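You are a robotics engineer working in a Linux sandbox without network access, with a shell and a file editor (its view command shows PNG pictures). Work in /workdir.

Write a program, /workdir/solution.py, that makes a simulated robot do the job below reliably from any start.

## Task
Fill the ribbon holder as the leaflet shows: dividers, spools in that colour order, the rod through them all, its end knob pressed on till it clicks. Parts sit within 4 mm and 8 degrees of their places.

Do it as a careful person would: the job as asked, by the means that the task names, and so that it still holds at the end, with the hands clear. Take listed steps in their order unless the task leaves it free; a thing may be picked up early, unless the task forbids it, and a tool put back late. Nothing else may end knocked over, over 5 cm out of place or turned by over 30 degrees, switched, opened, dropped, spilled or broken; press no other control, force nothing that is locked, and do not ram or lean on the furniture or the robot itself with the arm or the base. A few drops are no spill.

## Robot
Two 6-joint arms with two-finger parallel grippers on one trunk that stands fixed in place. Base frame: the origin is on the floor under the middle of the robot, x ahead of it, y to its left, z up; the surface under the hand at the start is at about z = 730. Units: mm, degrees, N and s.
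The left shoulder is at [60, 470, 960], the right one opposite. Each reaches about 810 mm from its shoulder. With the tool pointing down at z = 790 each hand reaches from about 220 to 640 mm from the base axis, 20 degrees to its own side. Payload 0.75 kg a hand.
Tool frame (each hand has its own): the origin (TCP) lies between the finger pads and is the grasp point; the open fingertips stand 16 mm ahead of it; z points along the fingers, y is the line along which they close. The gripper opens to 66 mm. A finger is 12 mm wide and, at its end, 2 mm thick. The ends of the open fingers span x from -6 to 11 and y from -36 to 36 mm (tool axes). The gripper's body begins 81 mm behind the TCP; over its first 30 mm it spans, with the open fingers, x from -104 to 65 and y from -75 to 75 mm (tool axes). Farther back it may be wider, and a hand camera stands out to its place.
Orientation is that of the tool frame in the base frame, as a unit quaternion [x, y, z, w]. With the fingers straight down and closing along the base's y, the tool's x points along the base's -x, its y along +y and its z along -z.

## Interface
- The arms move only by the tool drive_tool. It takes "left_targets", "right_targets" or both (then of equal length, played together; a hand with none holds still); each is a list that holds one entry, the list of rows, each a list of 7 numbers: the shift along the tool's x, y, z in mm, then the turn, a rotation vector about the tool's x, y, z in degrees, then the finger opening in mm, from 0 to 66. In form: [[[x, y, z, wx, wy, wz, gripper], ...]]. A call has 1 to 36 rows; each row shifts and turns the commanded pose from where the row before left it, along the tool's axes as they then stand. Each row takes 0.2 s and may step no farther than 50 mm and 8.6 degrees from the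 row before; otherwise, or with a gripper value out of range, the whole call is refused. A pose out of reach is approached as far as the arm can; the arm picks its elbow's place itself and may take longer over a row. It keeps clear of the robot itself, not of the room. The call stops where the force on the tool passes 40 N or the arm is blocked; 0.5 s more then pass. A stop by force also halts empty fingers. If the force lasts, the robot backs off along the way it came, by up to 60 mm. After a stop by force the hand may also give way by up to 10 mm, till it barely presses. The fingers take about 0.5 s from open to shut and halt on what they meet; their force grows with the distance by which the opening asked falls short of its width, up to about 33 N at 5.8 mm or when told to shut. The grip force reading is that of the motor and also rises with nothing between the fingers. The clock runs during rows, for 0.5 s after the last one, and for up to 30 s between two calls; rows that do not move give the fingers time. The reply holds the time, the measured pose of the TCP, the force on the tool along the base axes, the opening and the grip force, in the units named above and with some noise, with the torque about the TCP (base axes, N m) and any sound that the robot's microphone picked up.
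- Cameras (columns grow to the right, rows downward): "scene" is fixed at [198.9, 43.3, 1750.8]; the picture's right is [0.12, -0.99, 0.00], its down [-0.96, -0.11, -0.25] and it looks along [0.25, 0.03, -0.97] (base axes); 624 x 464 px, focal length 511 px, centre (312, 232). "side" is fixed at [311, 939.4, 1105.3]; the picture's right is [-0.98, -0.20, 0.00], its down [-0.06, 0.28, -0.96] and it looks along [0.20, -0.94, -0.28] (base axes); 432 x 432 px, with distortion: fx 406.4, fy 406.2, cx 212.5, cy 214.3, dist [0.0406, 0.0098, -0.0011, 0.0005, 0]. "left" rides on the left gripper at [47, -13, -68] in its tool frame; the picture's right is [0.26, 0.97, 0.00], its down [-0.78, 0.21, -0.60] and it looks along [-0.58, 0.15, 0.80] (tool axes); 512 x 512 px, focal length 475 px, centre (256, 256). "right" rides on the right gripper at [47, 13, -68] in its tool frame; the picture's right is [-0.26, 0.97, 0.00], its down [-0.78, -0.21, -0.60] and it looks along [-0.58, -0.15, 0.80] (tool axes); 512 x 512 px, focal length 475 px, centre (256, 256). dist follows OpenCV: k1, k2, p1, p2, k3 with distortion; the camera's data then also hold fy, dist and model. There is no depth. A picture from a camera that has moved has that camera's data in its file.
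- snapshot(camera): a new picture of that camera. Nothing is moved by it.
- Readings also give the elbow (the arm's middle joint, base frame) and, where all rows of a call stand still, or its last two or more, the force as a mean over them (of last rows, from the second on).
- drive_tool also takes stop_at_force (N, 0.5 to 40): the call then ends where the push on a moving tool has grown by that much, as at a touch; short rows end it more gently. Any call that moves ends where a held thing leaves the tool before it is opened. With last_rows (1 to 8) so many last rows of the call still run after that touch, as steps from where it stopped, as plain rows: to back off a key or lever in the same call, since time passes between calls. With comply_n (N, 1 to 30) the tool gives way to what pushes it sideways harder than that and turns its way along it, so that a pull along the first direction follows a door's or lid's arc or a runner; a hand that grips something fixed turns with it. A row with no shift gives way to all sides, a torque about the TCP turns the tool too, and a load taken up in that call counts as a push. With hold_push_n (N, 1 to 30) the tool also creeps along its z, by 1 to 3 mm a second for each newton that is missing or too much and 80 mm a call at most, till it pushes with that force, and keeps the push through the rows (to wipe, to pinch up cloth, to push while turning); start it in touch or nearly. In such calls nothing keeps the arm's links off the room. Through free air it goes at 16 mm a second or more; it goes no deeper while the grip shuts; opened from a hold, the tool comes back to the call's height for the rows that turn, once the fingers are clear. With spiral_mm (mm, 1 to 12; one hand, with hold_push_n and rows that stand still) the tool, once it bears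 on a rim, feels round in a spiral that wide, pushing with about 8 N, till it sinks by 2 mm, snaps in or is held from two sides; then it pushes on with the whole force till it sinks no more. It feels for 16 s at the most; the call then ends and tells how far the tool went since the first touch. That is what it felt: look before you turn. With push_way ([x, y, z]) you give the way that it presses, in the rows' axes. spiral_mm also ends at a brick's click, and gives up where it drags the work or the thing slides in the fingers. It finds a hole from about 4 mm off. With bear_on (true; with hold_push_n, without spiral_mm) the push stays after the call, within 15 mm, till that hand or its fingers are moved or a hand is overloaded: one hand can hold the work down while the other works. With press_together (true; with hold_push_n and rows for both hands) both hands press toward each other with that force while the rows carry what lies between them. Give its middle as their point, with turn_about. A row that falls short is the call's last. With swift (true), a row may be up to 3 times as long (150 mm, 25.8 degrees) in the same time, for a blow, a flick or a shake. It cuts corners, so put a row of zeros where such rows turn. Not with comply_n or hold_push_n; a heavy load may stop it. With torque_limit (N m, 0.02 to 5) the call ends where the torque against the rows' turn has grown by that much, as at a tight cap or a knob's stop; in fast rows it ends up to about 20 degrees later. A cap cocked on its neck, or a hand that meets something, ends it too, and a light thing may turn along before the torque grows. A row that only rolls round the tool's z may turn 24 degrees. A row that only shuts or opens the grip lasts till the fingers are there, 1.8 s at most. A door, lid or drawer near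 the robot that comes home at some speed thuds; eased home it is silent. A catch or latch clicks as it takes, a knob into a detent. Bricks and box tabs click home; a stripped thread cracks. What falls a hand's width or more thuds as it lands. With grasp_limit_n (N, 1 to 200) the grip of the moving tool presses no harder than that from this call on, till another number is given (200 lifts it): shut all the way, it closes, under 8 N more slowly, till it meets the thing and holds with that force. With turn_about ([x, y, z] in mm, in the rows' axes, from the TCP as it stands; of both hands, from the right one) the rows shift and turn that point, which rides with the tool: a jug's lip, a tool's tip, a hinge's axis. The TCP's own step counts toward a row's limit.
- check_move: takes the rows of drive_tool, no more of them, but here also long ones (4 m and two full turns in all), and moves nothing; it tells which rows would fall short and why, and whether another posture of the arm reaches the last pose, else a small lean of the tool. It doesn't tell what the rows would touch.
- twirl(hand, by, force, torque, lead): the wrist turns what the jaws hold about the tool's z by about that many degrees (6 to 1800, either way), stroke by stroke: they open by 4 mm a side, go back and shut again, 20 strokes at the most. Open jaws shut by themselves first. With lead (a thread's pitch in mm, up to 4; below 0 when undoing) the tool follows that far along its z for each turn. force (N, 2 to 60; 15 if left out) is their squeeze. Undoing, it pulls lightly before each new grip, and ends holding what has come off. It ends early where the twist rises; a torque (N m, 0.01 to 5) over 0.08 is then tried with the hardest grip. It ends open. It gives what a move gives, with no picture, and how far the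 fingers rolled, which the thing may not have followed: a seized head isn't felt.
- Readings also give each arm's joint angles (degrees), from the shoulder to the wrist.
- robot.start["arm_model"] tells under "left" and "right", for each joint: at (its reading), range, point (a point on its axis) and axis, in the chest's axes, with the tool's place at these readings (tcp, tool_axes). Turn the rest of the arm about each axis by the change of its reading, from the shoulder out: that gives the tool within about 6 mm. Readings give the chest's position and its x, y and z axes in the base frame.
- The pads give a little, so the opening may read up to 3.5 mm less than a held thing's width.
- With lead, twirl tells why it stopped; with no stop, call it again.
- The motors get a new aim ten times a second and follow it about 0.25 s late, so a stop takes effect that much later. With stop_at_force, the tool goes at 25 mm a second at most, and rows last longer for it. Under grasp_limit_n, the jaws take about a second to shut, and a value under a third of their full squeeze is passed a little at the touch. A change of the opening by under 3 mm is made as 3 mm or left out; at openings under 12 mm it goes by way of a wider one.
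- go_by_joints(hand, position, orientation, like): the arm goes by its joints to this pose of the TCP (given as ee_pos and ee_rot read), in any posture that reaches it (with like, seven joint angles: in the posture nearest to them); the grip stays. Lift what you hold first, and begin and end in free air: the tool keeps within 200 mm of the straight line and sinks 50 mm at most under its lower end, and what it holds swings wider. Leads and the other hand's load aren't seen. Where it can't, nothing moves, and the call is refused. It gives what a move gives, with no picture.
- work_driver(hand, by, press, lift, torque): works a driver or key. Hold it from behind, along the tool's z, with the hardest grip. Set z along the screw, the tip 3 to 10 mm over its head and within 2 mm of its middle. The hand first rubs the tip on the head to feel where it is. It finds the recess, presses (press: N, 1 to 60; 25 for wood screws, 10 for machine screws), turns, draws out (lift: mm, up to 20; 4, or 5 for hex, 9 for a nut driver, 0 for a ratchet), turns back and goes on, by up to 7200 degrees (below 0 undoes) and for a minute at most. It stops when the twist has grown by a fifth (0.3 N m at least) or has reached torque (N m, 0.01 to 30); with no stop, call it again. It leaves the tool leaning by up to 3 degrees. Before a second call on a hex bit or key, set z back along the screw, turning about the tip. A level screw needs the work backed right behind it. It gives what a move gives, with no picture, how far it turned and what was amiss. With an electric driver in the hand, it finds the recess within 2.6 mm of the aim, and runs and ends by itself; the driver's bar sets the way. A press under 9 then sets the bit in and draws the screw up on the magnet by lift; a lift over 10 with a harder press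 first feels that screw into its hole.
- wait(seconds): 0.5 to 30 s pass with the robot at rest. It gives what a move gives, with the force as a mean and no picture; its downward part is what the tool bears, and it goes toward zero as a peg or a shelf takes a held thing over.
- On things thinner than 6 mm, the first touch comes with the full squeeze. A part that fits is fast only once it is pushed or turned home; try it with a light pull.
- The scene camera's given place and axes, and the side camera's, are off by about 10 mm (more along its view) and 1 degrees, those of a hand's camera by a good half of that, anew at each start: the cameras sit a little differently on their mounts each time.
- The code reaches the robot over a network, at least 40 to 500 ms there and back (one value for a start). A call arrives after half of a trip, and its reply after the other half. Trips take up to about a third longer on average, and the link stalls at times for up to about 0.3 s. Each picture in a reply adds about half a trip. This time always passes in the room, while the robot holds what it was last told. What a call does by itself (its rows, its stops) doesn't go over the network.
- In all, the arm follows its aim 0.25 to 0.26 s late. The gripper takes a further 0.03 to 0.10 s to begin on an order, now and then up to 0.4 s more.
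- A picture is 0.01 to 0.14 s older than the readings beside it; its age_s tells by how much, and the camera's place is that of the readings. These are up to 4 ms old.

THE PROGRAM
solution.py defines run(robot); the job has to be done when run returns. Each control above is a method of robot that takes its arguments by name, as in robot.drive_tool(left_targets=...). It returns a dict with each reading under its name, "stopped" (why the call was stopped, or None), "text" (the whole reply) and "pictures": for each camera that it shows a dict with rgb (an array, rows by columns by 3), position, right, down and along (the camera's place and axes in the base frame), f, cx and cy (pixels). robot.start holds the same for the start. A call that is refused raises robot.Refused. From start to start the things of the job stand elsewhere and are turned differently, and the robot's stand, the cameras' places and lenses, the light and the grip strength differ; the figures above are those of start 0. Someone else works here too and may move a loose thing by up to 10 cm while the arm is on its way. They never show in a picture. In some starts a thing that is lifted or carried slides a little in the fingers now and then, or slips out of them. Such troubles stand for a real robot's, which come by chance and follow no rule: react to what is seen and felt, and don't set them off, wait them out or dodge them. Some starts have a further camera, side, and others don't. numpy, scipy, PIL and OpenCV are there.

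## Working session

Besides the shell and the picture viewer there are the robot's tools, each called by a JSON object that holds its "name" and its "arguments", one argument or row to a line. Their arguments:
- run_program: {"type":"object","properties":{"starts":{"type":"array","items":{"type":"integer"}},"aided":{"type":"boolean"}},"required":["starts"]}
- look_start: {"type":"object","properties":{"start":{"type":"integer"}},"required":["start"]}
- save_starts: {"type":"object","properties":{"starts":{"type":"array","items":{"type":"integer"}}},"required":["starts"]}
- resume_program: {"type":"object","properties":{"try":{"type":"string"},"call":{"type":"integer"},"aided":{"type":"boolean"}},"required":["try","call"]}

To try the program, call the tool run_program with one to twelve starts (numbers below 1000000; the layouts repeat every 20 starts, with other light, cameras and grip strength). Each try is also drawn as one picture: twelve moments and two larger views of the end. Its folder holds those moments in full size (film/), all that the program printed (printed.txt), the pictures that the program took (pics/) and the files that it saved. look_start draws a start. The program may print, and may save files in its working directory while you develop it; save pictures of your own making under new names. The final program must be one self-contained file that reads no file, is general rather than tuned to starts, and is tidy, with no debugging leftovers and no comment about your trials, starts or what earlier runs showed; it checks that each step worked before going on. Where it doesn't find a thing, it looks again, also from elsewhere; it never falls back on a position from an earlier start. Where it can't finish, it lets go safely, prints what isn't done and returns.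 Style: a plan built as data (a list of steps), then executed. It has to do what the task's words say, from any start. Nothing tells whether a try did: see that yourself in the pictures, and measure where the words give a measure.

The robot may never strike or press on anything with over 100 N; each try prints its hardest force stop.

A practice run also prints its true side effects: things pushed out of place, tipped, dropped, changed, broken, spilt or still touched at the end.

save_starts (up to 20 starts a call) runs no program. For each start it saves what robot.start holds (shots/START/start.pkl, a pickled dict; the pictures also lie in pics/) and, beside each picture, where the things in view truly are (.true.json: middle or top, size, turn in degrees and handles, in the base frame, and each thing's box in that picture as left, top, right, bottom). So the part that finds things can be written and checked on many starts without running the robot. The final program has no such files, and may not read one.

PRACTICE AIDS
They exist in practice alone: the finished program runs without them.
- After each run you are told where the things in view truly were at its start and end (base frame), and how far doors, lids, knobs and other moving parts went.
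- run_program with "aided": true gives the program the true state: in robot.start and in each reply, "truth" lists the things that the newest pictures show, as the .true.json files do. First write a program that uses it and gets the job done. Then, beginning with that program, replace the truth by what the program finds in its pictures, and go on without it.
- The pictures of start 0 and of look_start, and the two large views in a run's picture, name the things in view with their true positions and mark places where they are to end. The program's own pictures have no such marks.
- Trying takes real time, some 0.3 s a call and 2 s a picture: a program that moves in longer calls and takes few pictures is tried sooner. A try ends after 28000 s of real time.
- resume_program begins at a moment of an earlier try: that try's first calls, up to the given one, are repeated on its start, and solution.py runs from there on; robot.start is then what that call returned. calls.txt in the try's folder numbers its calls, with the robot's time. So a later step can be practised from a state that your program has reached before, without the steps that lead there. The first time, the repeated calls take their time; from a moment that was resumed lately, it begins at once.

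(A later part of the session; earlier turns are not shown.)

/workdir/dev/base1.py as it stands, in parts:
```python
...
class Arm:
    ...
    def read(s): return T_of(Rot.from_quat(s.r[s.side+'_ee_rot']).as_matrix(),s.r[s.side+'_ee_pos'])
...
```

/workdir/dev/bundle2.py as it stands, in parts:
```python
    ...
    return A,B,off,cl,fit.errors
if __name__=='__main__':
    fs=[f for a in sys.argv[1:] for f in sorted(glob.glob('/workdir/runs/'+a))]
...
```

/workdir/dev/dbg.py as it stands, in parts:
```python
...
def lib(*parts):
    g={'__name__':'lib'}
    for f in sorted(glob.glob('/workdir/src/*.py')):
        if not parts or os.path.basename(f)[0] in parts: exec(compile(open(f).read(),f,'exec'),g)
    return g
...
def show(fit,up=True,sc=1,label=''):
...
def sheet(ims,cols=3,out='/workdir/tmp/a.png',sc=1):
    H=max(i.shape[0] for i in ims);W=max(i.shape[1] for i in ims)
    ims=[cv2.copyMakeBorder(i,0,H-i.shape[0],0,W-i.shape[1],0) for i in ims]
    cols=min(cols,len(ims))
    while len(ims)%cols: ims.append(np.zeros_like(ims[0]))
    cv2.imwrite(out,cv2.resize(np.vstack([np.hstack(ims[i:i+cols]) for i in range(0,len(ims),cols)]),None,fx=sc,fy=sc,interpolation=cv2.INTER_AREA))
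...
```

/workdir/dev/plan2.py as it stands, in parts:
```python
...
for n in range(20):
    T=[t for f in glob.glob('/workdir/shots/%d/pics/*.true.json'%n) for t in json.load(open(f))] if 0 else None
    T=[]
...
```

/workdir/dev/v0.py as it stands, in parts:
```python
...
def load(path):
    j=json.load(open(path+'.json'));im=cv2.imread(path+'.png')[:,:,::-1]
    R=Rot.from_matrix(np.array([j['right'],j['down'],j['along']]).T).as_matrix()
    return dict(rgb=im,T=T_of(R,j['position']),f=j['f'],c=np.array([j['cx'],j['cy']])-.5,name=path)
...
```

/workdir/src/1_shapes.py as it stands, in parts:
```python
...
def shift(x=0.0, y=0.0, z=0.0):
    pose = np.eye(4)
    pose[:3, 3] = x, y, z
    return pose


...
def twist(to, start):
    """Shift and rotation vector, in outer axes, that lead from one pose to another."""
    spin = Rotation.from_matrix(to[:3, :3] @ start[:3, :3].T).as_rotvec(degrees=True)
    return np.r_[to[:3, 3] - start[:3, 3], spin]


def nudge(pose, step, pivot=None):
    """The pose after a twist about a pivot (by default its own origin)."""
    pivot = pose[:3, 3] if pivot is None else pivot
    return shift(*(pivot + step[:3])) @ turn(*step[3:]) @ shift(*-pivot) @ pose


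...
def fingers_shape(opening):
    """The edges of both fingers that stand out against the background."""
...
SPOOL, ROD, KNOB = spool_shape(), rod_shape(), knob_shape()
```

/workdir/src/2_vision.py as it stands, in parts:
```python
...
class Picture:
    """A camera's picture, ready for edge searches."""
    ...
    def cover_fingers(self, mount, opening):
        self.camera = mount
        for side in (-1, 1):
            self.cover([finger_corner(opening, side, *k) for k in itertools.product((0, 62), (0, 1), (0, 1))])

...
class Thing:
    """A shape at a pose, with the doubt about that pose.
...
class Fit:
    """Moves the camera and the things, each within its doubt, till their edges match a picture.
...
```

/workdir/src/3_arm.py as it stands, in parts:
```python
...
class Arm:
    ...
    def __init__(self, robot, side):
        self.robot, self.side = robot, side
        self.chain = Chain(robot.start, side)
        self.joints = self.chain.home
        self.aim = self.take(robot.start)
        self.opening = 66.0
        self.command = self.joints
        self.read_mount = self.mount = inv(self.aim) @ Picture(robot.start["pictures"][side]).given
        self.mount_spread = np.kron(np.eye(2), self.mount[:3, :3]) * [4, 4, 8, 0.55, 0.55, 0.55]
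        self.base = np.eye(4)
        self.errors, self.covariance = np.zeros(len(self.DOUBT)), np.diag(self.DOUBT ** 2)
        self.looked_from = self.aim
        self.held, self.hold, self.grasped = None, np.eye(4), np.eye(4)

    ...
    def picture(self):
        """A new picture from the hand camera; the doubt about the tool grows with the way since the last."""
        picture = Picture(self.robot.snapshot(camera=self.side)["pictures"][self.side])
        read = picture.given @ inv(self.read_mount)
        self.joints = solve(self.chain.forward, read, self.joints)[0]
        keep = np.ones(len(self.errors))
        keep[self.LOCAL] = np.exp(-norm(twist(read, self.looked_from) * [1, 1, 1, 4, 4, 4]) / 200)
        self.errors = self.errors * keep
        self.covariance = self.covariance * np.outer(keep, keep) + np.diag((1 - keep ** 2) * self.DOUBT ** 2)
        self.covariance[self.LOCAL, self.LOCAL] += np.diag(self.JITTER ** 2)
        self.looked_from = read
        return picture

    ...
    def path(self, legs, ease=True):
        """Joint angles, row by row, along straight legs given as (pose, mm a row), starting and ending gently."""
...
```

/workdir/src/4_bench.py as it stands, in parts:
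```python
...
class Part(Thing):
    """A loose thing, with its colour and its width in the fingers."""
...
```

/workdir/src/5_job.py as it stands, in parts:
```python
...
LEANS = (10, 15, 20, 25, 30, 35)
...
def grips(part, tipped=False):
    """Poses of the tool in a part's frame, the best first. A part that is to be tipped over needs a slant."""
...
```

```bash
cd /workdir/runs; grep -v " look " 020_start10/dev.txt | sed -n '/CHECKPOINT spools/,$p' | cut -c1-230 | head -70; cd ..; cat dev/v.py; python3 -c "
import cv2,numpy as np
a=[cv2.imread('runs/'+p) for p in ['020_start1/v167.jpg','020_start1/v169.jpg','020_start5/v240.jpg','020_start12/v280.jpg','020_start12/v272.jpg','020_start0/v216.jpg']]
cv2.imwrite('tmp/a.png',np.vstack([np.hstack(a[:3]),np.hstack(a[3:])]))"
```

```text
[c199 t338] CHECKPOINT spools
[c199 t338] route rod left lean 25 None
[c206 t355]   miss [-0.2 -0.8 -1.7 -0.3  0.1 -0.1]
[c208 t358]   gap 20.3 32.8 [-0.6  0.4  0.1  0.1  0.1  0. ]
[c215 t368]   FEED 165.9 [0. 0.] [  0.3 167.3  -0.2  -0.    0.1   0.2] tip [ 0.9  1.3 -0.2] [-5.5  2.3  1.4] holder [ 1.4 -2.6 -0.9] hold [-0.6 -0.1 -0.1 -0.2  0.2 -0.6]
[c217 t371]   FEED 158.3 [0. 0.] [ -0.4 159.1  -1.1   0.    0.3  -0. ] tip [-0.4 -6.9 -1.2] [-4.4  2.   1.9] holder [ 1.5 -2.8 -0.9] hold [-0.6 -0.1 -0.1 -0.2  0.1 -0.6]
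[c219 t373]   FEED 150.1 [0. 0.] [  0.2 150.9  -0.2   0.1   0.1  -0. ] tip [  0.1 -15.1  -0.4] [-4.8  3.   2.6] holder [ 1.6 -2.8 -0.8] hold [-0.6 -0.1 -0.1 -0.2  0.1 -0.5]
[c221 t376]   FEED 141.9 [0. 0.] [ -0.5 142.8  -0.2   0.1   0.1  -0.1] tip [ -0.7 -23.2  -0.5] [-4.4  2.5  2.2] holder [ 1.6 -2.8 -0.9] hold [-0.6 -0.1 -0.1 -0.2  0.1 -0.5]
[c223 t378]   FEED 133.8 [0. 0.] [  0.2 135.    0.8   0.3  -0.    0.1] tip [  0.4 -31.    0. ] [-4.7  2.6  1.9] holder [ 1.6 -2.6 -0.9] hold [-0.6 -0.1 -0.1 -0.2  0.3 -0.5]
[c225 t380]   FEED 126.0 [0. 0.] [ -1.3 127.6  -0.5   0.1   0.1   0. ] tip [ -1.2 -38.4  -0.7] [-3.1  1.9  1.7] holder [ 1.7 -3.2 -0.9] hold [-0.6 -0.2 -0.1 -0.2  0.2 -0.6]
[c227 t383]   FEED 118.6 [0. 0.] [ -0.5 120.5   0.1   0.1  -0.    0.3] tip [  0.3 -45.5  -0.1] [-5.4  3.4  2.6] holder [ 1.6 -3.4 -1. ] hold [-0.6 -0.2 -0.1 -0.2  0.3 -0.5]
[c229 t385]   FEED 111.5 [0. 0.] [ -0.5 113.    0.1   0.1  -0.1   0.2] tip [  0.1 -53.   -0. ] [-4.9  3.5  2. ] holder [ 1.7 -3.5 -0.9] hold [-0.6 -0.1 -0.1 -0.2  0.4 -0.5]
[c231 t387]   FEED 104.0 [0. 0.] [  0.1 104.2   0.1   0.1  -0.2   0.1] tip [  0.5 -61.8  -0.2] [-5.4  3.4  1.5] holder [ 1.6 -3.  -0.9] hold [-0.6 -0.2 -0.1 -0.2  0.4 -0.5]
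[c233 t390]   FEED 95.2 [0. 0.] [-0.2 96.4  0.2  0.2 -0.3  0.2] tip [  0.4 -69.6  -0.3] [-5.9  4.   2.5] holder [ 1.6 -3.  -1. ] hold [-0.6 -0.2 -0.1 -0.2  0.4 -0.5]
[c235 t392]   FEED 87.4 [0. 0.] [ 0.  88.  -0.1  0.1 -0.2  0.1] tip [  0.2 -78.   -0.4] [-4.9  3.6  0.8] holder [ 1.6 -2.9 -1. ] hold [-0.6 -0.2 -0.1 -0.2  0.4 -0.5]
[c237 t394]   FEED 79.0 [0. 0.] [-0.8 78.6  0.6  0.2 -0.2  0.2] tip [ -0.2 -87.4   0.1] [-5.7  3.4  1.7] holder [ 1.5 -2.1 -0.9] hold [-0.6 -0.1 -0.1 -0.2  0.5 -0.5]
[c239 t397]   FEED 69.6 [0. 0.] [ 0.2 69.4  0.9  0.  -0.2  0. ] tip [  0.2 -96.6   0.8] [-6.1  4.4  1.5] holder [ 1.2 -2.2 -0.8] hold [-0.6 -0.2 -0.1 -0.2  0.3 -0.5]
[c241 t399]   FEED 60.4 [0. 0.] [ 0.5 60.6  0.3 -0.  -0.2 -0.1] tip [   0.2 -105.4    0.3] [-5.2  2.9  2.5] holder [ 1.2 -2.2 -0.7] hold [-0.6 -0.2 -0.1 -0.2  0.3 -0.5]
[c243 t401]   FEED 51.6 [0. 0.] [-0.1 52.4  0.4 -0.  -0.1 -0.1] tip [  -0.2 -113.6    0.5] [-6.2  4.7  2.5] holder [ 1.2 -2.3 -0.7] hold [-0.6 -0.2 -0.1 -0.2  0.3 -0.5]
[c245 t404]   FEED 43.4 [0. 0.] [ 0.3 43.4  1.2 -0.1 -0.1 -0.1] tip [  -0.  -122.6    1.4] [-5.6  4.3  1.5] holder [ 1.2 -2.1 -0.7] hold [-0.6 -0.2 -0.1 -0.2  0.3 -0.5]
[c247 t406]   FEED 34.4 [0. 0.] [-0.8 35.4  0.7 -0.  -0.1 -0.1] tip [  -1.  -130.6    0.7] [-5.5  4.2  2.6] holder [ 1.1 -1.9 -0.7] hold [-0.6 -0.2 -0.1 -0.2  0.3 -0.5]
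[c249 t409]   FEED 26.4 [0. 0.] [ 0.7 27.4  0.7 -0.1 -0.1 -0.1] tip [   0.5 -138.6    1. ] [-6.2  5.5  2.5] holder [ 1.2 -1.6 -0.7] hold [-0.6 -0.2 -0.1 -0.2  0.3 -0.5]
[c251 t411]   FEED 18.4 [0. 0.] [ 0.9 19.7  1.  -0.1 -0.  -0.1] tip [   0.5 -146.3    1.3] [-5.7  5.6  2.4] holder [ 1.1 -1.3 -0.7] hold [-0.6 -0.2 -0.1 -0.2  0.3 -0.5]
[c253 t413]   FEED 10.7 [0. 0.] [ 0.7 12.1  1.  -0.2  0.  -0.1] tip [   0.5 -153.9    1.6] [-6.   5.8  3. ] holder [ 1.3 -1.  -0.8] hold [-0.6 -0.2 -0.1 -0.2  0.3 -0.5]
[c255 t416]   FEED 3.1 [0. 0.] [ 0.1  3.4  1.1 -0.2  0.1 -0.2] tip [  -0.4 -162.6    1.5] [-6.3  6.   1.4] holder [ 1.5 -0.8 -0.8] hold [-0.6 -0.2 -0.1 -0.2  0.3 -0.5]
[c257 t418]   FEED -1.0 [0. 0.] [ 0.7  3.4  1.1 -0.1  0.1  0.1] tip [   0.9 -162.6    1.4] [-6.6  6.6  2.8] holder [ 2.1 -2.3 -1. ] hold [-0.6 -0.2 -0.1 -0.2  0.3 -0.5]
[c260 t421]   FEED -1.0 [-0.1 -0.1] [ 0.7  3.4  1.2  0.  -0.1  0.1] tip [   1.  -162.6    1.1] [-7.3  8.5  4.7] holder [ 2.8 -3.8 -1.2] hold [-0.6 -0.2 -0.1 -0.2  0.3 -0.5]
[c263 t425]   FEED -1.0 [0.3 0. ] [ 0.7  3.3  1.2  0.  -0.   0.2] tip [   1.3 -162.7    1. ] [-7.6  7.7  2.2] holder [ 3.7 -5.6 -1.4] hold [-0.6 -0.2 -0.1 -0.2  0.3 -0.5]
[c266 t428]   FEED -1.0 [-0.4  0.3] [ 0.2  3.3  1.2 -0.3 -0.   0.2] tip [   0.8 -162.7    2. ] [-7.5  7.7  4.4] holder [ 4.6 -7.4 -1.6] hold [-0.6 -0.2 -0.1 -0.2  0.3 -0.5]
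[c269 t432]   FEED -1.0 [ 0.1 -0.7] [ 0.8  3.4  1.2  0.3 -0.   0.1] tip [   1.  -162.6    0.4] [-7.5  8.   2.4] holder [ 5.1 -8.9 -1.4] hold [-0.6 -0.2 -0.1 -0.2  0.3 -0.5]
[c272 t435]   FEED -1.0 [0.5 0.7] [ 0.7  3.2  1.2 -0.  -0.1  0.1] tip [   0.9 -162.8    1.2] [-7.2  7.2  2.2] holder [  5.7 -10.   -1.5] hold [-0.6 -0.2 -0.1 -0.2  0.3 -0.5]
[c275 t439]   FEED -1.0 [-1.  -0.3] [ 0.7  3.1  1.   0.  -0.2  0.2] tip [   1.2 -162.9    0.9] [-8.   8.1  2.7] holder [  5.9 -10.5  -1.8] hold [-0.6 -0.2 -0.1 -0.2  0.3 -0.5]
[c278 t442]   FEED -1.0 [ 1.1 -0.6] [0.1 3.2 1.  0.3 0.  0.4] tip [   1.2 -162.8    0.2] [-7.3  7.4  1.8] holder [  5.9 -11.3  -1.8] hold [-0.6 -0.2 -0.1 -0.2  0.3 -0.5]
[c281 t446]   FEED -1.0 [-0.5  1.3] [ 0.7  3.2  1.2 -0.3  0.   0.2] tip [   1.2 -162.8    2.1] [-7.3  8.8  3.3] holder [  6.3 -12.3  -2. ] hold [-0.6 -0.2 -0.1 -0.2  0.3 -0.5]
[c284 t449]   FEED -1.0 [-0.6 -1.4] [ 0.4  3.2  1.   0.4 -0.2  0.3] tip [   1.3 -162.8   -0. ] [-8.3  8.1  3.8] holder [  6.8 -13.   -2.3] hold [-0.6 -0.2 -0.1 -0.2  0.3 -0.5]
[c287 t453]   FEED -1.0 [1.6 0.7] [ 0.2  3.2  1.  -0.1 -0.   0.3] tip [   1.2 -162.8    1.4] [-8.1  8.4  3.4] holder [  7.5 -14.1  -2.2] hold [-0.6 -0.2 -0.1 -0.2  0.3 -0.5]
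[c290 t456]   FEED -1.0 [-1.8  0.6] [ 0.7  3.2  1.1 -0.1  0.1  0. ] tip [   0.9 -162.8    1.5] [-7.2  8.4  1.6] holder [  7.8 -15.2  -2.7] hold [-0.6 -0.2 -0.1 -0.2  0.3 -0.5]
[c293 t460]   FEED -1.0 [ 1.  -1.8] [ 0.1  3.2  0.9  0.5 -0.1  0.4] tip [   1.3 -162.8   -0.7] [-7.4  8.4  2.9] holder [  8.  -16.1  -2.7] hold [-0.6 -0.2 -0.1 -0.2  0.3 -0.5]
[c296 t464]   FEED -1.0 [0.5 2.2] [ 0.6  3.2  1.1 -0.7 -0.3  0.2] tip [   1.2 -162.8    3.2] [-7.7  7.9  2.6] holder [  8.4 -16.9  -2.8] hold [-0.6 -0.2 -0.1 -0.2  0.3 -0.5]
[c299 t467]   FEED -1.0 [-2.  -1.4] [ 0.7  3.2  1.1  0.3 -0.  -0. ] tip [   0.6 -162.8    0.1] [-8.3  8.5  3.1] holder [  8.5 -17.5  -3.1] hold [-0.6 -0.2 -0.1 -0.2  0.3 -0.5]
[c302 t471]   FEED -1.0 [ 2.6 -0.3] [0.5 3.3 1.  0.1 0.  0.3] tip [   1.5 -162.7    0.8] [-6.9  6.2  2.1] holder [  9.3 -19.1  -2.8] hold [-0.6 -0.2 -0.1 -0.2  0.3 -0.5]
[c305 t474]   FEED -1.0 [-1.8  2.1] [ 0.9  3.6  1.4 -0.9  0.1  0. ] tip [   0.9 -162.4    4. ] [-7.   6.9  2.7] holder [  9.7 -20.4  -3.3] hold [-0.6 -0.2 -0.1 -0.2  0.3 -0.5]
[c308 t478]   FEED -1.0 [-0.1 -3. ] [ 0.1  3.3  1.5  0.9 -0.1  0.3] tip [   1.1 -162.6   -1.1] [-8.4  8.   2.4] holder [ 10.3 -20.8  -3.7] hold [-0.6 -0.2 -0.1 -0.2  0.3 -0.5]
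[c311 t482]   FEED -1.0 [2.2 2.2] [ 0.9  3.5  1.2 -0.7  0.1 -0.1] tip [   0.8 -162.5    3.2] [-8.6  8.2  3.1] holder [ 11.9 -23.5  -3. ] hold [-0.6 -0.2 -0.1 -0.2  0.3 -0.5]
[c314 t486]   FEED -1.0 [-3.3 -0.2] [ 0.8  3.3  1.3  0.  -0.  -0. ] tip [   0.6 -162.7    1.2] [-7.5  7.9  2.7] holder [ 12.1 -24.3  -3.9] hold [-0.6 -0.2 -0.1 -0.2  0.3 -0.5]
[c317 t490]   FEED -1.0 [ 2.7 -2.2] [ 0.1  3.4  1.1  0.7 -0.1  0.4] tip [   1.2 -162.6   -0.9] [-9.   7.3  2.3] holder [ 12.4 -25.2  -3.6] hold [-0.6 -0.2 -0.1 -0.2  0.3 -0.5]
[c320 t494]   FEED -1.0 [-0.5  3.6] [ 0.8  3.5  1.4 -1.1 -0.1  0.1] tip [   1.2 -162.5    4.6] [-8.7  7.5  2.6] holder [ 12.7 -25.9  -3.9] hold [-0.6 -0.2 -0.1 -0.2  0.3 -0.5]
[c323 t498]   FEED -1.0 [-2.2 -3.1] [ 0.6  3.1  1.7  1.2 -0.1  0.1] tip [   1.  -162.8   -1.7] [-8.4  9.2  1.9] holder [ 13.3 -27.   -4.6] hold [-0.6 -0.2 -0.1 -0.2  0.3 -0.5]
[c326 t502]   FEED -1.0 [3.9 0.9] [ 0.5  3.3  1.6 -0.2 -0.1  0.8] tip [   2.7 -162.7    2.2] [-9.3  9.1  2.6] holder [ 13.9 -28.9  -4.3] hold [-0.6 -0.2 -0.1 -0.2  0.3 -0.5]
import sys,glob,cv2,numpy as np,re
# v.py run cols scale [first last | list]
sys.path.insert(0,'/workdir/dev');from dbg import sheet
fs=sorted(glob.glob('/workdir/runs/'+sys.argv[1]+'/v*.jpg'),key=lambda f:int(re.findall(r'v(\d+)',f)[-1]));n=[int(re.findall(r'v(\d+)',f)[-1]) for f in fs]
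sel=[]
for a in sys.argv[4:] or ['0-9999']:
    lo,hi=(a.split('-')*2)[:2];sel+=[f for f,k in zip(fs,n) if int(lo)<=k<=int(hi)]
sheet([cv2.imread(f) for f in sel],int(sys.argv[2]),sc=float(sys.argv[3]))
```

View /workdir/tmp/a.png

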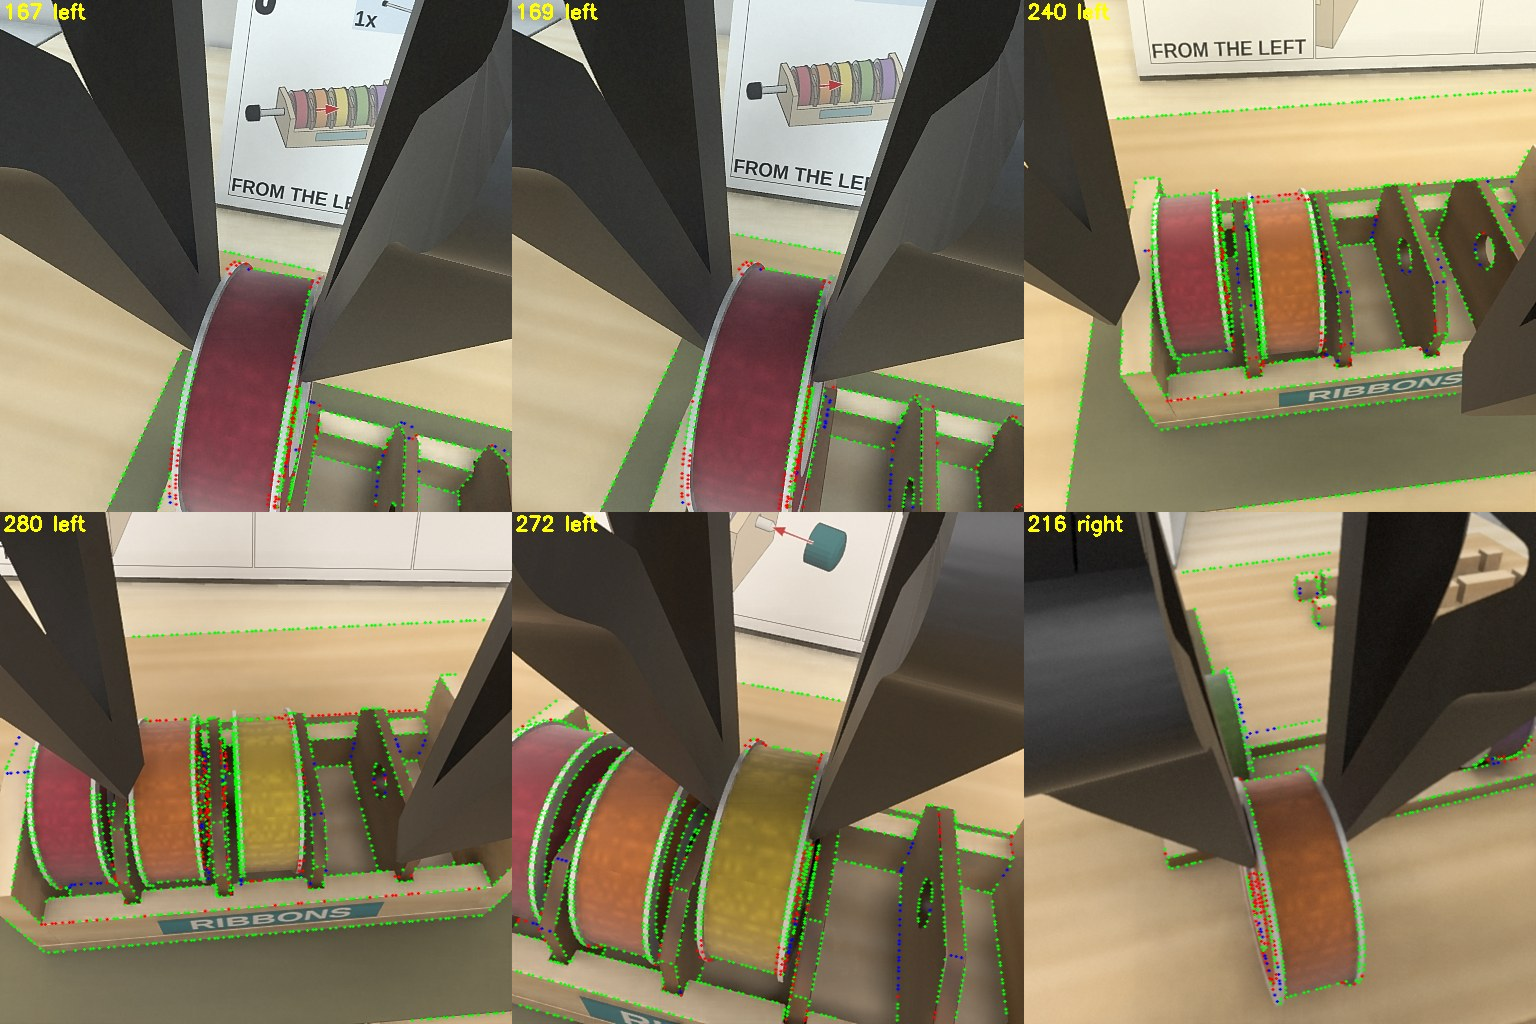

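```bash
cd /workdir; cat dev/dbg.py; ls runs/020_start1/pics | tail -8; cat runs/020_start1/pics/$(ls runs/020_start1/pics | grep json | tail -1) | head -c 700; grep -h "HELD" runs/020_start*/dev.txt runs/015*/dev.txt | sed 's/.*HELD//' | awk '{print $1}' | awk -F/ '$1>120' | sort -t/ -k2 | tr '\n' ' '
```

```text
import sys,os,glob,pickle,json,time
import numpy as np
def lib(*parts):
    g={'__name__':'lib'}
    for f in sorted(glob.glob('/workdir/src/*.py')):
        if not parts or os.path.basename(f)[0] in parts: exec(compile(open(f).read(),f,'exec'),g)
    return g
import cv2
np.set_printoptions(suppress=True,linewidth=200,precision=2)
def show(fit,up=True,sc=1,label=''):
    p=fit.picture;p.camera=fit.camera
    im=cv2.resize((255*(p.rgb[:,:,::-1]/255)**.75).astype(np.uint8),None,fx=sc,fy=sc,interpolation=cv2.INTER_CUBIC)
    if len(fit.points):
        px=p.project(fit.points);off,w=p.find_edges(px,fit.normals,3)
        for q,a,o in zip(px,w,off):
            cv2.circle(im,tuple(((q+.5)*sc*16-8).astype(int)),14,(255,0,0) if a<.2 else (0,255,0) if abs(o)<1 else (0,0,255),-1,cv2.LINE_AA,4)
    im=im[::-1,::-1].copy() if up else im
    cv2.putText(im,label,(3,14),0,.5,(0,255,255),1);return im
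def sheet(ims,cols=3,out='/workdir/tmp/a.png',sc=1):
    H=max(i.shape[0] for i in ims);W=max(i.shape[1] for i in ims)
    ims=[cv2.copyMakeBorder(i,0,H-i.shape[0],0,W-i.shape[1],0) for i in ims]
    cols=min(cols,len(ims))
    while len(ims)%cols: ims.append(np.zeros_like(ims[0]))
    cv2.imwrite(out,cv2.resize(np.vstack([np.hstack(ims[i:i+cols]) for i in range(0,len(ims),cols)]),None,fx=sc,fy=sc,interpolation=cv2.INTER_AREA))
COL=[(255,0,0),(0,140,255),(0,170,0),(0,0,255),(200,0,200),(60,60,60),(200,200,0),(0,200,200)]
def plot(ys,title='',x=None,W=700,H=330,names=None,lim=None,lines=True):
    ys=np.array(ys,float);ys=ys[:,None] if ys.ndim==1 else ys
    x=np.arange(len(ys)) if x is None else np.array(x,float)
    im=np.full((H,W,3),255,np.uint8);lo,hi=lim or (np.nanmin(ys),np.nanmax(ys));hi+=1e-6
    X=lambda v:int(45+(W-55)*(v-x.min())/(np.ptp(x)+1e-9));Y=lambda v:int(H-18-(H-42)*(v-lo)/(hi-lo))
    st=[s for s in(.01,.02,.05,.1,.2,.5,1,2,5,10,20,50,100,1000) if (hi-lo)/s<10][0]
    for v in np.arange(np.ceil(lo/st)*st,hi,st): cv2.line(im,(45,Y(v)),(W,Y(v)),(215,215,215));cv2.putText(im,'%.2f'%v,(0,Y(v)+4),0,.4,(0,0,0))
    for v in np.linspace(x.min(),x.max(),6): cv2.putText(im,'%.1f'%v,(X(v)-15,H-3),0,.4,(0,0,0))
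    for j in range(ys.shape[1]):
        p=[(X(a),Y(b)) for a,b in zip(x,ys[:,j]) if np.isfinite(b)]
        if lines: cv2.polylines(im,[np.array(p)],False,COL[j%8],1,cv2.LINE_AA)
        for q in p: cv2.circle(im,q,2,COL[j%8],-1)
        cv2.putText(im,(names or [str(k+1) for k in range(9)])[j],(W-330+45*j,14),0,.5,COL[j%8],2)
    cv2.putText(im,title,(50,14),0,.5,(0,0,0),1);return im
193_left.json
193_left.png
195_left.json
195_left.png
201_left.json
201_left.png
203_left.json
203_left.png
{"position": [386.6, 212.9, 908.7], "right": [-0.3126, 0.9496, -0.0213], "down": [0.6632, 0.2342, 0.7109], "along": [0.6801, 0.2081, -0.703], "f": 474.7, "cx": 256.0, "cy": 256.0, "age_s": 0.036}243/0.63 248/0.64 239/0.65 242/0.67 244/0.67 298/0.67 242/0.69 250/0.70 247/0.71 255/0.71 299/0.73 300/0.73 237/0.75 258/0.75 279/0.75 255/0.76 255/0.76 255/0.76 287/0.76 287/0.76 288/0.76 238/0.77 243/0.77 244/0.77 237/0.78 269/0.78 299/0.78 256/0.79 298/0.79 133/0.80 247/0.80 298/0.80 232/0.81 247/0.81 248/0.81 264/0.82 298/0.82 299/0.82 277/0.83 278/0.84 296/0.84 231/0.85 232/0.85 236/0.85 254/0.85 265/0.85 267/0.85 288/0.85 265/0.86 298/0.86 233/0.87 289/0.88 299/0.89 248/0.91 269/0.91 287/0.91 277/0.94 127/0.95 246/0.95 298/0.96 299/0.96 153/0.97 202/0.97 126/0.98 126/0.99 127/0.99 153/0.99 154/0.99 201/0.99 197/1.00 
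```

```bash
cd /workdir; cat > dev/held.py <<'E'
import sys;sys.path.insert(0,'/workdir/dev')
from dbg import *
globals().update(lib())
def shot(run,call):
    snaps=[int(l.split()[0]) for l in open(f'/workdir/runs/{run}/calls.txt') if l.strip().endswith('snapshot')]
    fs=sorted(glob.glob(f'/workdir/runs/{run}/pics/*.json'))
    fs=[f for f in fs if not f.endswith('true.json') and not os.path.basename(f).startswith('000')]
    f=fs[snaps.index(call)+len(fs)-len(snaps)]
    d=json.load(open(f));d['rgb']=cv2.imread(f[:-4]+'png')[:,:,::-1];return d
def arms(run): return pickle.load(open(sorted(glob.glob(f'/workdir/runs/{run}/cp_*.pkl'))[0],'rb'))['arms']
if __name__=='__main__' or 1:
  if len(sys.argv)>1:
    ims=[]
    for a in sys.argv[1:]:
        run,call,side,lean=a.split(':');A=arms(run)[side=='r']
        p=Picture(shot(run,int(call)));p.cover_fingers(A['mount'],17.4)
        part=Part('s',SPOOL,'red',18,np.zeros(6));g=inv(grips(part)[LEANS.index(int(lean))])
        print(a,'mount',twist(A['mount'],A['read_mount']))
        res=[]
        for dx in (-8,-4,0,4,8):
          for dz in (-4,0,4):
            f=Fit(p,A['mount'],[Thing('s',SPOOL,shift(dx,0,dz)@g,(2,.3,2,.5,0,.5),shift(z=8))]);res.append((f.support,f.things[0].seen,twist(f.things[0].pose,g),f))
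        res.sort(key=lambda r:-r[0])
        for r in res[:4]:print('  %.2f %d'%r[:2],r[2])
        ims.append(show(res[0][3],label=a))
    sheet(ims,3)
E
python3 dev/held.py 020_start1:167:l:10 020_start12:272:l:10 020_start0:216:r:10; grep route runs/020_start12/dev.txt runs/020_start0/dev.txt | tail -12
```

```text
020_start1:167:l:10 mount [-8.31  1.78  1.76 -0.72 -0.39 -0.01]
  0.70 248 [-2.49  0.06 -1.73  0.46  0.   -1.2 ]
  0.70 247 [-2.51  0.06 -1.7   0.46  0.   -1.16]
  0.70 247 [-2.53  0.07 -1.67  0.47 -0.   -1.15]
  0.67 244 [-0.83  0.03 -0.07  0.58  0.   -1.39]
020_start12:272:l:10 mount [ 5.46 -0.44 -3.59 -0.17 -0.2   0.08]
  0.70 250 [-1.18  0.13  0.32  0.2   0.   -0.57]
  0.65 236 [-4.35  0.34  4.31  0.11 -0.   -0.28]
  0.63 237 [-2.23  0.15 -1.12 -0.07 -0.   -0.33]
  0.61 233 [-2.68  0.11 -1.49 -0.11 -0.   -0.17]
020_start0:216:r:10 mount [ 1.42  3.52 -8.87  0.55 -0.44 -0.07]
  0.76 247 [-0.94  0.67 -0.58 -1.74  0.    0.65]
  0.76 247 [-0.95  0.67 -0.57 -1.75 -0.    0.65]
  0.63 243 [-1.07  0.25 -0.25 -0.93  0.    1.04]
  0.49 227 [-2.77  0.22 -2.22 -0.3  -0.    0.34]
runs/020_start12/dev.txt:[c257 t422] route yellow spool left lean 10 None
runs/020_start0/dev.txt:[c13 t24] route divider 1 right lean 20 [-178. -105.    0.]
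runs/020_start0/dev.txt:[c30 t48] route divider 1 left lean 10 None
runs/020_start0/dev.txt:[c53 t86] route divider 2 right lean 10 [-178. -105.    0.]
runs/020_start0/dev.txt:[c71 t115] route divider 2 left lean 10 None
runs/020_start0/dev.txt:[c92 t150] route divider 3 right lean 10 [-178. -105.    0.]
runs/020_start0/dev.txt:[c113 t181] route divider 3 left lean 10 None
runs/020_start0/dev.txt:[c135 t217] route divider 4 right lean 10 [-178. -105.    0.]
runs/020_start0/dev.txt:[c154 t248] route divider 4 left lean 10 None
runs/020_start0/dev.txt:[c184 t293] route red spool left lean 20 None
runs/020_start0/dev.txt:[c205 t324] route orange spool right lean 10 [-178.  -105.    26.8]
runs/020_start0/dev.txt:[c224 t352] route orange spool left lean 10 None
```

View /workdir/tmp/a.png

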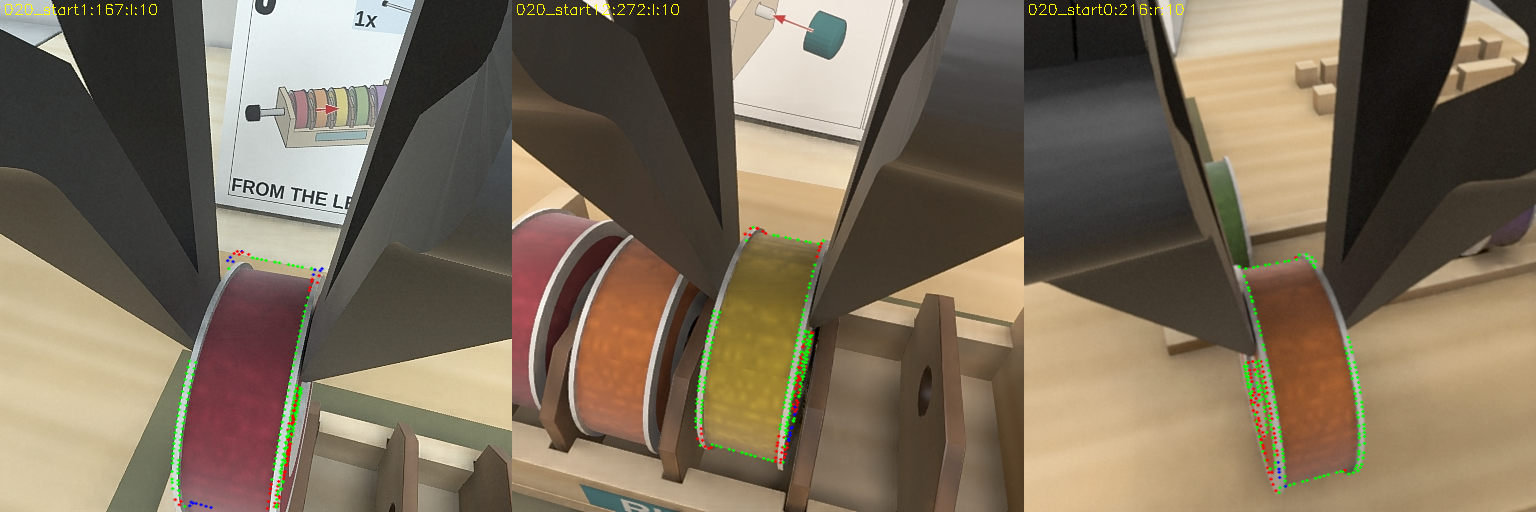

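```bash
cd /workdir; cat > dev/held2.py <<'E'
import sys;a_=sys.argv[1:];sys.argv=sys.argv[:1]
exec(open('/workdir/dev/held.py').read())
ims=[];ims2=[]
for a in a_:
    run,call,side,lean=a.split(':');A=arms(run)[side=='r']
    p=Picture(shot(run,int(call)))
    f=Fit(p,A['mount'],[Thing("fingers", fingers_shape(17.4), np.eye(4), (0, 0.1, 0, 0, 0, 0))],np.diag([2,2,2,.3,.3,.3]));print('fingers',f.support,twist(f.camera,A['mount']))
    f0=Fit(p,A['mount'],[Thing("fingers", fingers_shape(17.4), np.eye(4))]);ims2.append(show(f0))
    p=Picture(shot(run,int(call)));p.cover_fingers(A['mount'],17.4)
    part=Part('s',SPOOL,'red',18,np.zeros(6));g=inv(grips(part)[LEANS.index(int(lean))])
    res=[];rng=np.random.default_rng(0)
    for k in range(60):
        st=nudge(g,rng.normal(size=6)*[3,.5,3,3,0,3],np.array([0,0,8.]))
        f=Fit(p,A['mount'],[Thing('s',SPOOL,st,(2,.5,2,1.5,0,1.5),shift(z=8))]);res.append((f.support,f.things[0].seen,twist(f.things[0].pose,g),f))
    res.sort(key=lambda r:-r[0])
    for r in res[:4]:print('  %.2f %d'%r[:2],r[2])
    ims.append(show(res[0][3],label=a))
sheet(ims+ims2,3)
E
python3 dev/held2.py 020_start1:167:l:10 020_start12:272:l:10 020_start0:216:r:10
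```

```text
fingers 0.8707865 [-0.57  0.03 -0.08  0.01  0.4  -0.02]
  0.88 243 [-0.35 -1.52 -0.92  3.91  0.01 -0.55]
  0.88 243 [-0.37 -1.51 -0.89  3.9  -0.04 -0.54]
  0.88 243 [-0.35 -1.52 -0.9   3.93 -0.   -0.54]
  0.87 241 [-0.36 -1.51 -0.9   3.9   0.02 -0.54]
fingers 0.8481562 [ 0.09 -0.08 -1.09  0.08  0.28 -0.06]
  0.81 257 [-1.17  1.34  0.4  -1.6   0.01 -2.66]
  0.81 256 [-1.16  1.33  0.37 -1.65  0.14 -2.55]
  0.81 257 [-1.16  1.33  0.37 -1.63  0.07 -2.6 ]
  0.81 257 [-1.17  1.35  0.39 -1.59 -0.05 -2.67]
fingers 0.8000937 [-0.64 -0.82  1.14 -0.12  0.19 -0.33]
  0.83 250 [-0.92  0.91 -0.66 -2.25 -0.06  0.35]
  0.83 248 [-0.93  0.91 -0.62 -2.26 -0.    0.37]
  0.83 249 [-0.93  0.91 -0.66 -2.24 -0.08  0.35]
  0.82 250 [-0.91  0.85 -0.64 -2.16 -0.04  0.43]
```

View /workdir/tmp/a.png

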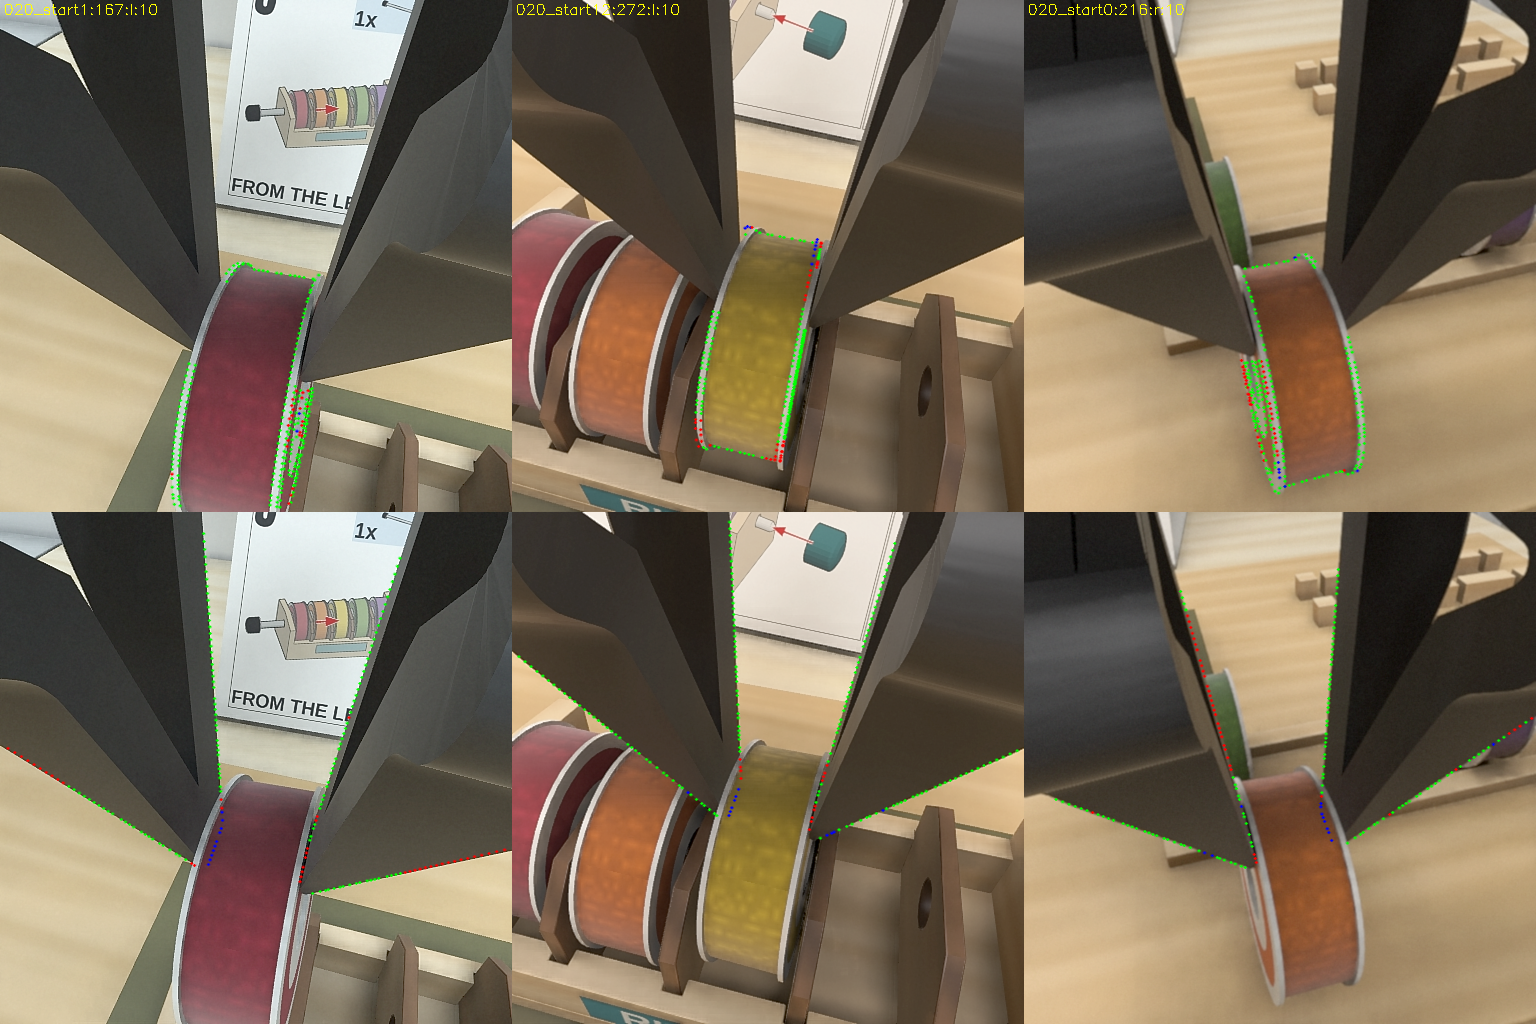

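```bash
cd /workdir; python3 -c "
import json,glob
for t in json.load(open(glob.glob('shots/3/pics/*scene*.true.json')[0])):
    print(t)
" | cut -c1-260 | awk 'NR==1||NR>8'; cat dev/bundle2.py; ls runs/020_start10/k*.pkl | head -12; grep -v FEED runs/020_start10/dev.txt | sed -n '/CHECKPOINT spools/,$p' | cut -c1-230 | head -12
```

```text
time_s
import sys,re;sys.path.insert(0,'/workdir/dev');from dbg import *
from scipy.spatial import cKDTree
from multiprocessing import Pool
g=lib();src=open('/workdir/src/1_shapes.py').read()
FN={'board':'board_shape','holder':'holder_shape','divider':'divider_shape','spool':'spool_shape','rod':'rod_shape','knob':'knob_shape'}
def fsrc(k): return re.search(r'def %s\(\):.*?finish\(\)\n'%FN[k],src,re.S).group(0)
def build(k,lit,eps):
    s=fsrc(k);G=dict(g)
    if lit[0].isalpha():
        n,_,i=lit.partition('.')
        if i: v=list(G[n]);v[int(i)]+=eps;G[n]=tuple(v)
        else: G[n]=G[n]+eps
    else: s=re.sub(r'(?<![\w.])'+re.escape(lit)+r'(?![\w.])','(%s+%g)'%(lit,eps),s)
    exec(s,G);return G[FN[k]]()
PAR=json.load(open('/workdir/dev/par2.json'))
kind=lambda n:[k for k in FN if k in n][0]
BASE={k:g[k.upper()] for k in FN};VAR={}
for k,ls in PAR.items():
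    for l in ls:
        for eps in (1e-4,-1e-4,1e-6):
            s=build(k,l,eps)
            if len(s.edges(np.array([99.,77,150]))[0])==len(BASE[k].edges(np.array([99.,77,150]))[0]): VAR[k,l]=(s,eps);break
        else: print('no',k,l)
keys=list(VAR)
def one(f):
    d=pickle.load(open(f,'rb'));p=g['Picture'](d['shot']);p.cover_fingers(d['mount'],d['gap']);F=d['fits'][-1]
    if len(d['fits'])>1:
        n,pose,*_=d['fits'][0]['things'][0];p.cover(g['carry'](pose,BASE[kind(n)].corners))
    dbt={'board':(0,)*6,'holder':(0,)*6,'divider':(2,1,0,1,0,1),'spool':(2,2,.5,1,0,2),'rod':(1,2,1,1,0,1),'knob':(2,2,0,0,0,0)}
    th=[]
    for n,pose,seen,sup in F['things']:
        if seen>10 and sup<.55: continue
        if 'divider' in n and pose[2,3]<4: pose=g['shift'](pose[0,3],pose[1,3],0)@g['turn'](z=g['heading'](pose))
        if n=='holder': pose=g['shift'](z=g['MAT_TOP'])
        th.append(g['Thing'](n,BASE[kind(n)],pose,dbt[kind(n)]))
    fit=g['Fit'](p,F['camera'],th,np.diag([2,2,2,.7,.7,.7]))
    if len(fit.points)<250 or fit.support<.6: return None
    off,cl=p.find_edges(p.project(fit.points),fit.normals,3)
    A=np.zeros((len(off),len(fit.errors)));B=np.zeros((len(off),len(keys)))
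    for k,b in enumerate(fit.blocks):
        ch=(fit.owners==k)|(k==0);A[ch,b]=fit.slopes(k,ch)
    for k,t in enumerate(fit.things,1):
        ch=np.flatnonzero(fit.owners==k)
        if not len(ch): continue
        eye=g['carry'](np.linalg.inv(t.pose),fit.camera[:3,3]);P0=t.shape.edges(eye)[0]
        idx=cKDTree(g['carry'](t.pose,P0)).query(fit.points[ch])[1];px=p.project(g['carry'](t.pose,P0[idx]))
        for c,(kk,l) in enumerate(keys):
            if kk!=kind(t.name): continue
            s,eps=VAR[kk,l];dP=(s.edges(eye)[0][idx]-P0[idx])/eps;dP[abs(dP).max(1)>5]=0
            B[ch,c]=((p.project(g['carry'](t.pose,P0[idx]+.01*dP))-px)*100*fit.normals[ch]).sum(1)
    return A,B,off,cl,fit.errors
if __name__=='__main__':
    fs=[f for a in sys.argv[1:] for f in sorted(glob.glob('/workdir/runs/'+a))]
    R=[r for r in Pool(4).map(one,fs) if r];print(len(fs),len(R))
    x=np.zeros(len(keys));loc=[np.zeros(r[0].shape[1]) for r in R]
    for it,wd in enumerate((3,2,1.5,1,.8,.7,.7,.7)):
        H=np.eye(len(keys))/1.5**2;b=np.zeros(len(keys));keep=[];tot=[]
        for (A,B,off,cl,e),l in zip(R,loc):
            r=off-A@l-B@x;w=cl/(1+(r/wd)**2)/.64;tot.append((cl*(abs(r)<1)).sum()/cl.sum())
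            Ci=np.linalg.inv(A.T@(A*w[:,None])+np.eye(A.shape[1]));AB=A.T@(B*w[:,None]);a=A.T@(w*off)-e
            H+=B.T@(B*w[:,None])-AB.T@Ci@AB;b+=B.T@(w*off)-AB.T@Ci@a;keep.append((Ci,AB,a))
        x=np.linalg.solve(H,b);loc=[Ci@(a-AB@x) for Ci,AB,a in keep];print('inliers %.3f'%np.mean(tot))
    sd=np.sqrt(np.diag(np.linalg.inv(H)))
    for k in PAR: print(k,' '.join('%s%+.2f(%.2f)'%(l,x[i],sd[i]) for i,(kk,l) in enumerate(keys) if kk==k))
runs/020_start10/k204.pkl
runs/020_start10/k206.pkl
runs/020_start10/k211.pkl
runs/020_start10/k213.pkl
runs/020_start10/k215.pkl
runs/020_start10/k217.pkl
runs/020_start10/k219.pkl
runs/020_start10/k221.pkl
runs/020_start10/k223.pkl
runs/020_start10/k225.pkl
runs/020_start10/k227.pkl
runs/020_start10/k229.pkl
[c199 t338] CHECKPOINT spools
[c199 t338] route rod left lean 25 None
[c204 t352]   look l n868 sup0.83 dtool [-3.1  3.7 -1.1  0.4 -0.5 -0. ] board:276/0.91 holder:117/0.86 d1:14/0.60 d2:14/0.50 red:56/0.91 orange:52/0.77 yellow:60/0.67 green:56/0.77 purple:46/0.86 rod:143/0.80 knob:17/0.94 
[c206 t355]   look l n681 sup0.80 dtool [-0.7  0.7 -0.1  0.   0.1 -0. ] board:242/0.87 holder:117/0.84 d1:12/0.58 d2:14/0.57 d3:11/0.55 red:20/0.80 orange:21/0.67 yellow:31/0.90 green:30/0.93 purple:23/0.87 rod:136/0.66 knob:16/0.
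[c206 t355]   miss [-0.2 -0.8 -1.7 -0.3  0.1 -0.1]
[c208 t358]   gap 20.3 32.8 [-0.6  0.4  0.1  0.1  0.1  0. ]
[c211 t363]   look l n395 sup0.80 dtool [ 0.3  0.6 -1.1  0.   0.  -0.1] board:65/0.89 holder:47/0.92 red:78/0.76 orange:60/0.77 yellow:49/0.82 green:50/0.75 purple:46/0.67 HELD 103/0.78 [-0.6 -0.1 -0.1 -0.3  0.2 -0.6]
[c213 t366]   look l n409 sup0.79 dtool [-0.4  0.4  0.1 -0.1  0.1  0. ] board:55/0.89 holder:55/0.94 red:86/0.84 orange:60/0.77 yellow:51/0.66 green:57/0.77 purple:43/0.57 HELD 103/0.71 [ 0. -0. -0.  0. -0.  0.]
[c215 t368]   look l n414 sup0.76 dtool [-0.2  0.3 -0.1  0.   0.1 -0.1] board:54/0.89 holder:56/0.96 red:84/0.84 orange:61/0.87 yellow:56/0.55 green:59/0.61 purple:44/0.54 HELD 103/0.75 [0. 0. 0. 0. 0. 0.]
[c217 t371]   look l n421 sup0.82 dtool [-0.7  0.7 -0.4  0.2  0.1 -0.1] board:50/0.90 holder:61/0.97 red:92/0.86 orange:67/0.90 yellow:55/0.71 green:55/0.67 purple:39/0.67 HELD 103/0.74 [-0.  -0.  -0.   0.  -0.1  0. ]
[c219 t373]   look l n417 sup0.81 dtool [-0.6  0.8 -0.3  0.  -0.  -0. ] board:50/0.88 holder:57/0.90 red:92/0.88 orange:67/0.79 yellow:54/0.68 green:51/0.63 purple:46/0.83 HELD 103/0.76 [-0. -0.  0.  0. -0.  0.]
[c221 t376]   look l n414 sup0.83 dtool [-0.4  0.7  0.1  0.  -0.1 -0.1] board:46/0.91 holder:56/0.88 red:95/0.88 orange:69/0.79 yellow:55/0.80 green:53/0.68 purple:40/0.82 HELD 103/0.74 [ 0. -0. -0.  0.  0.  0.]
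```

```bash
cd /workdir; python3 -c "
import cv2,numpy as np
a=[cv2.imread('runs/'+p) for p in ['020_start10/v204.jpg','020_start10/v206.jpg','020_start10/v213.jpg','020_start10/v257.jpg','018_start3/v299.jpg','018_start3/v329.jpg']]
cv2.imwrite('tmp/a.png',np.vstack([np.hstack(a[:3]),np.hstack(a[3:])]))"
```

```text
(no output)
```

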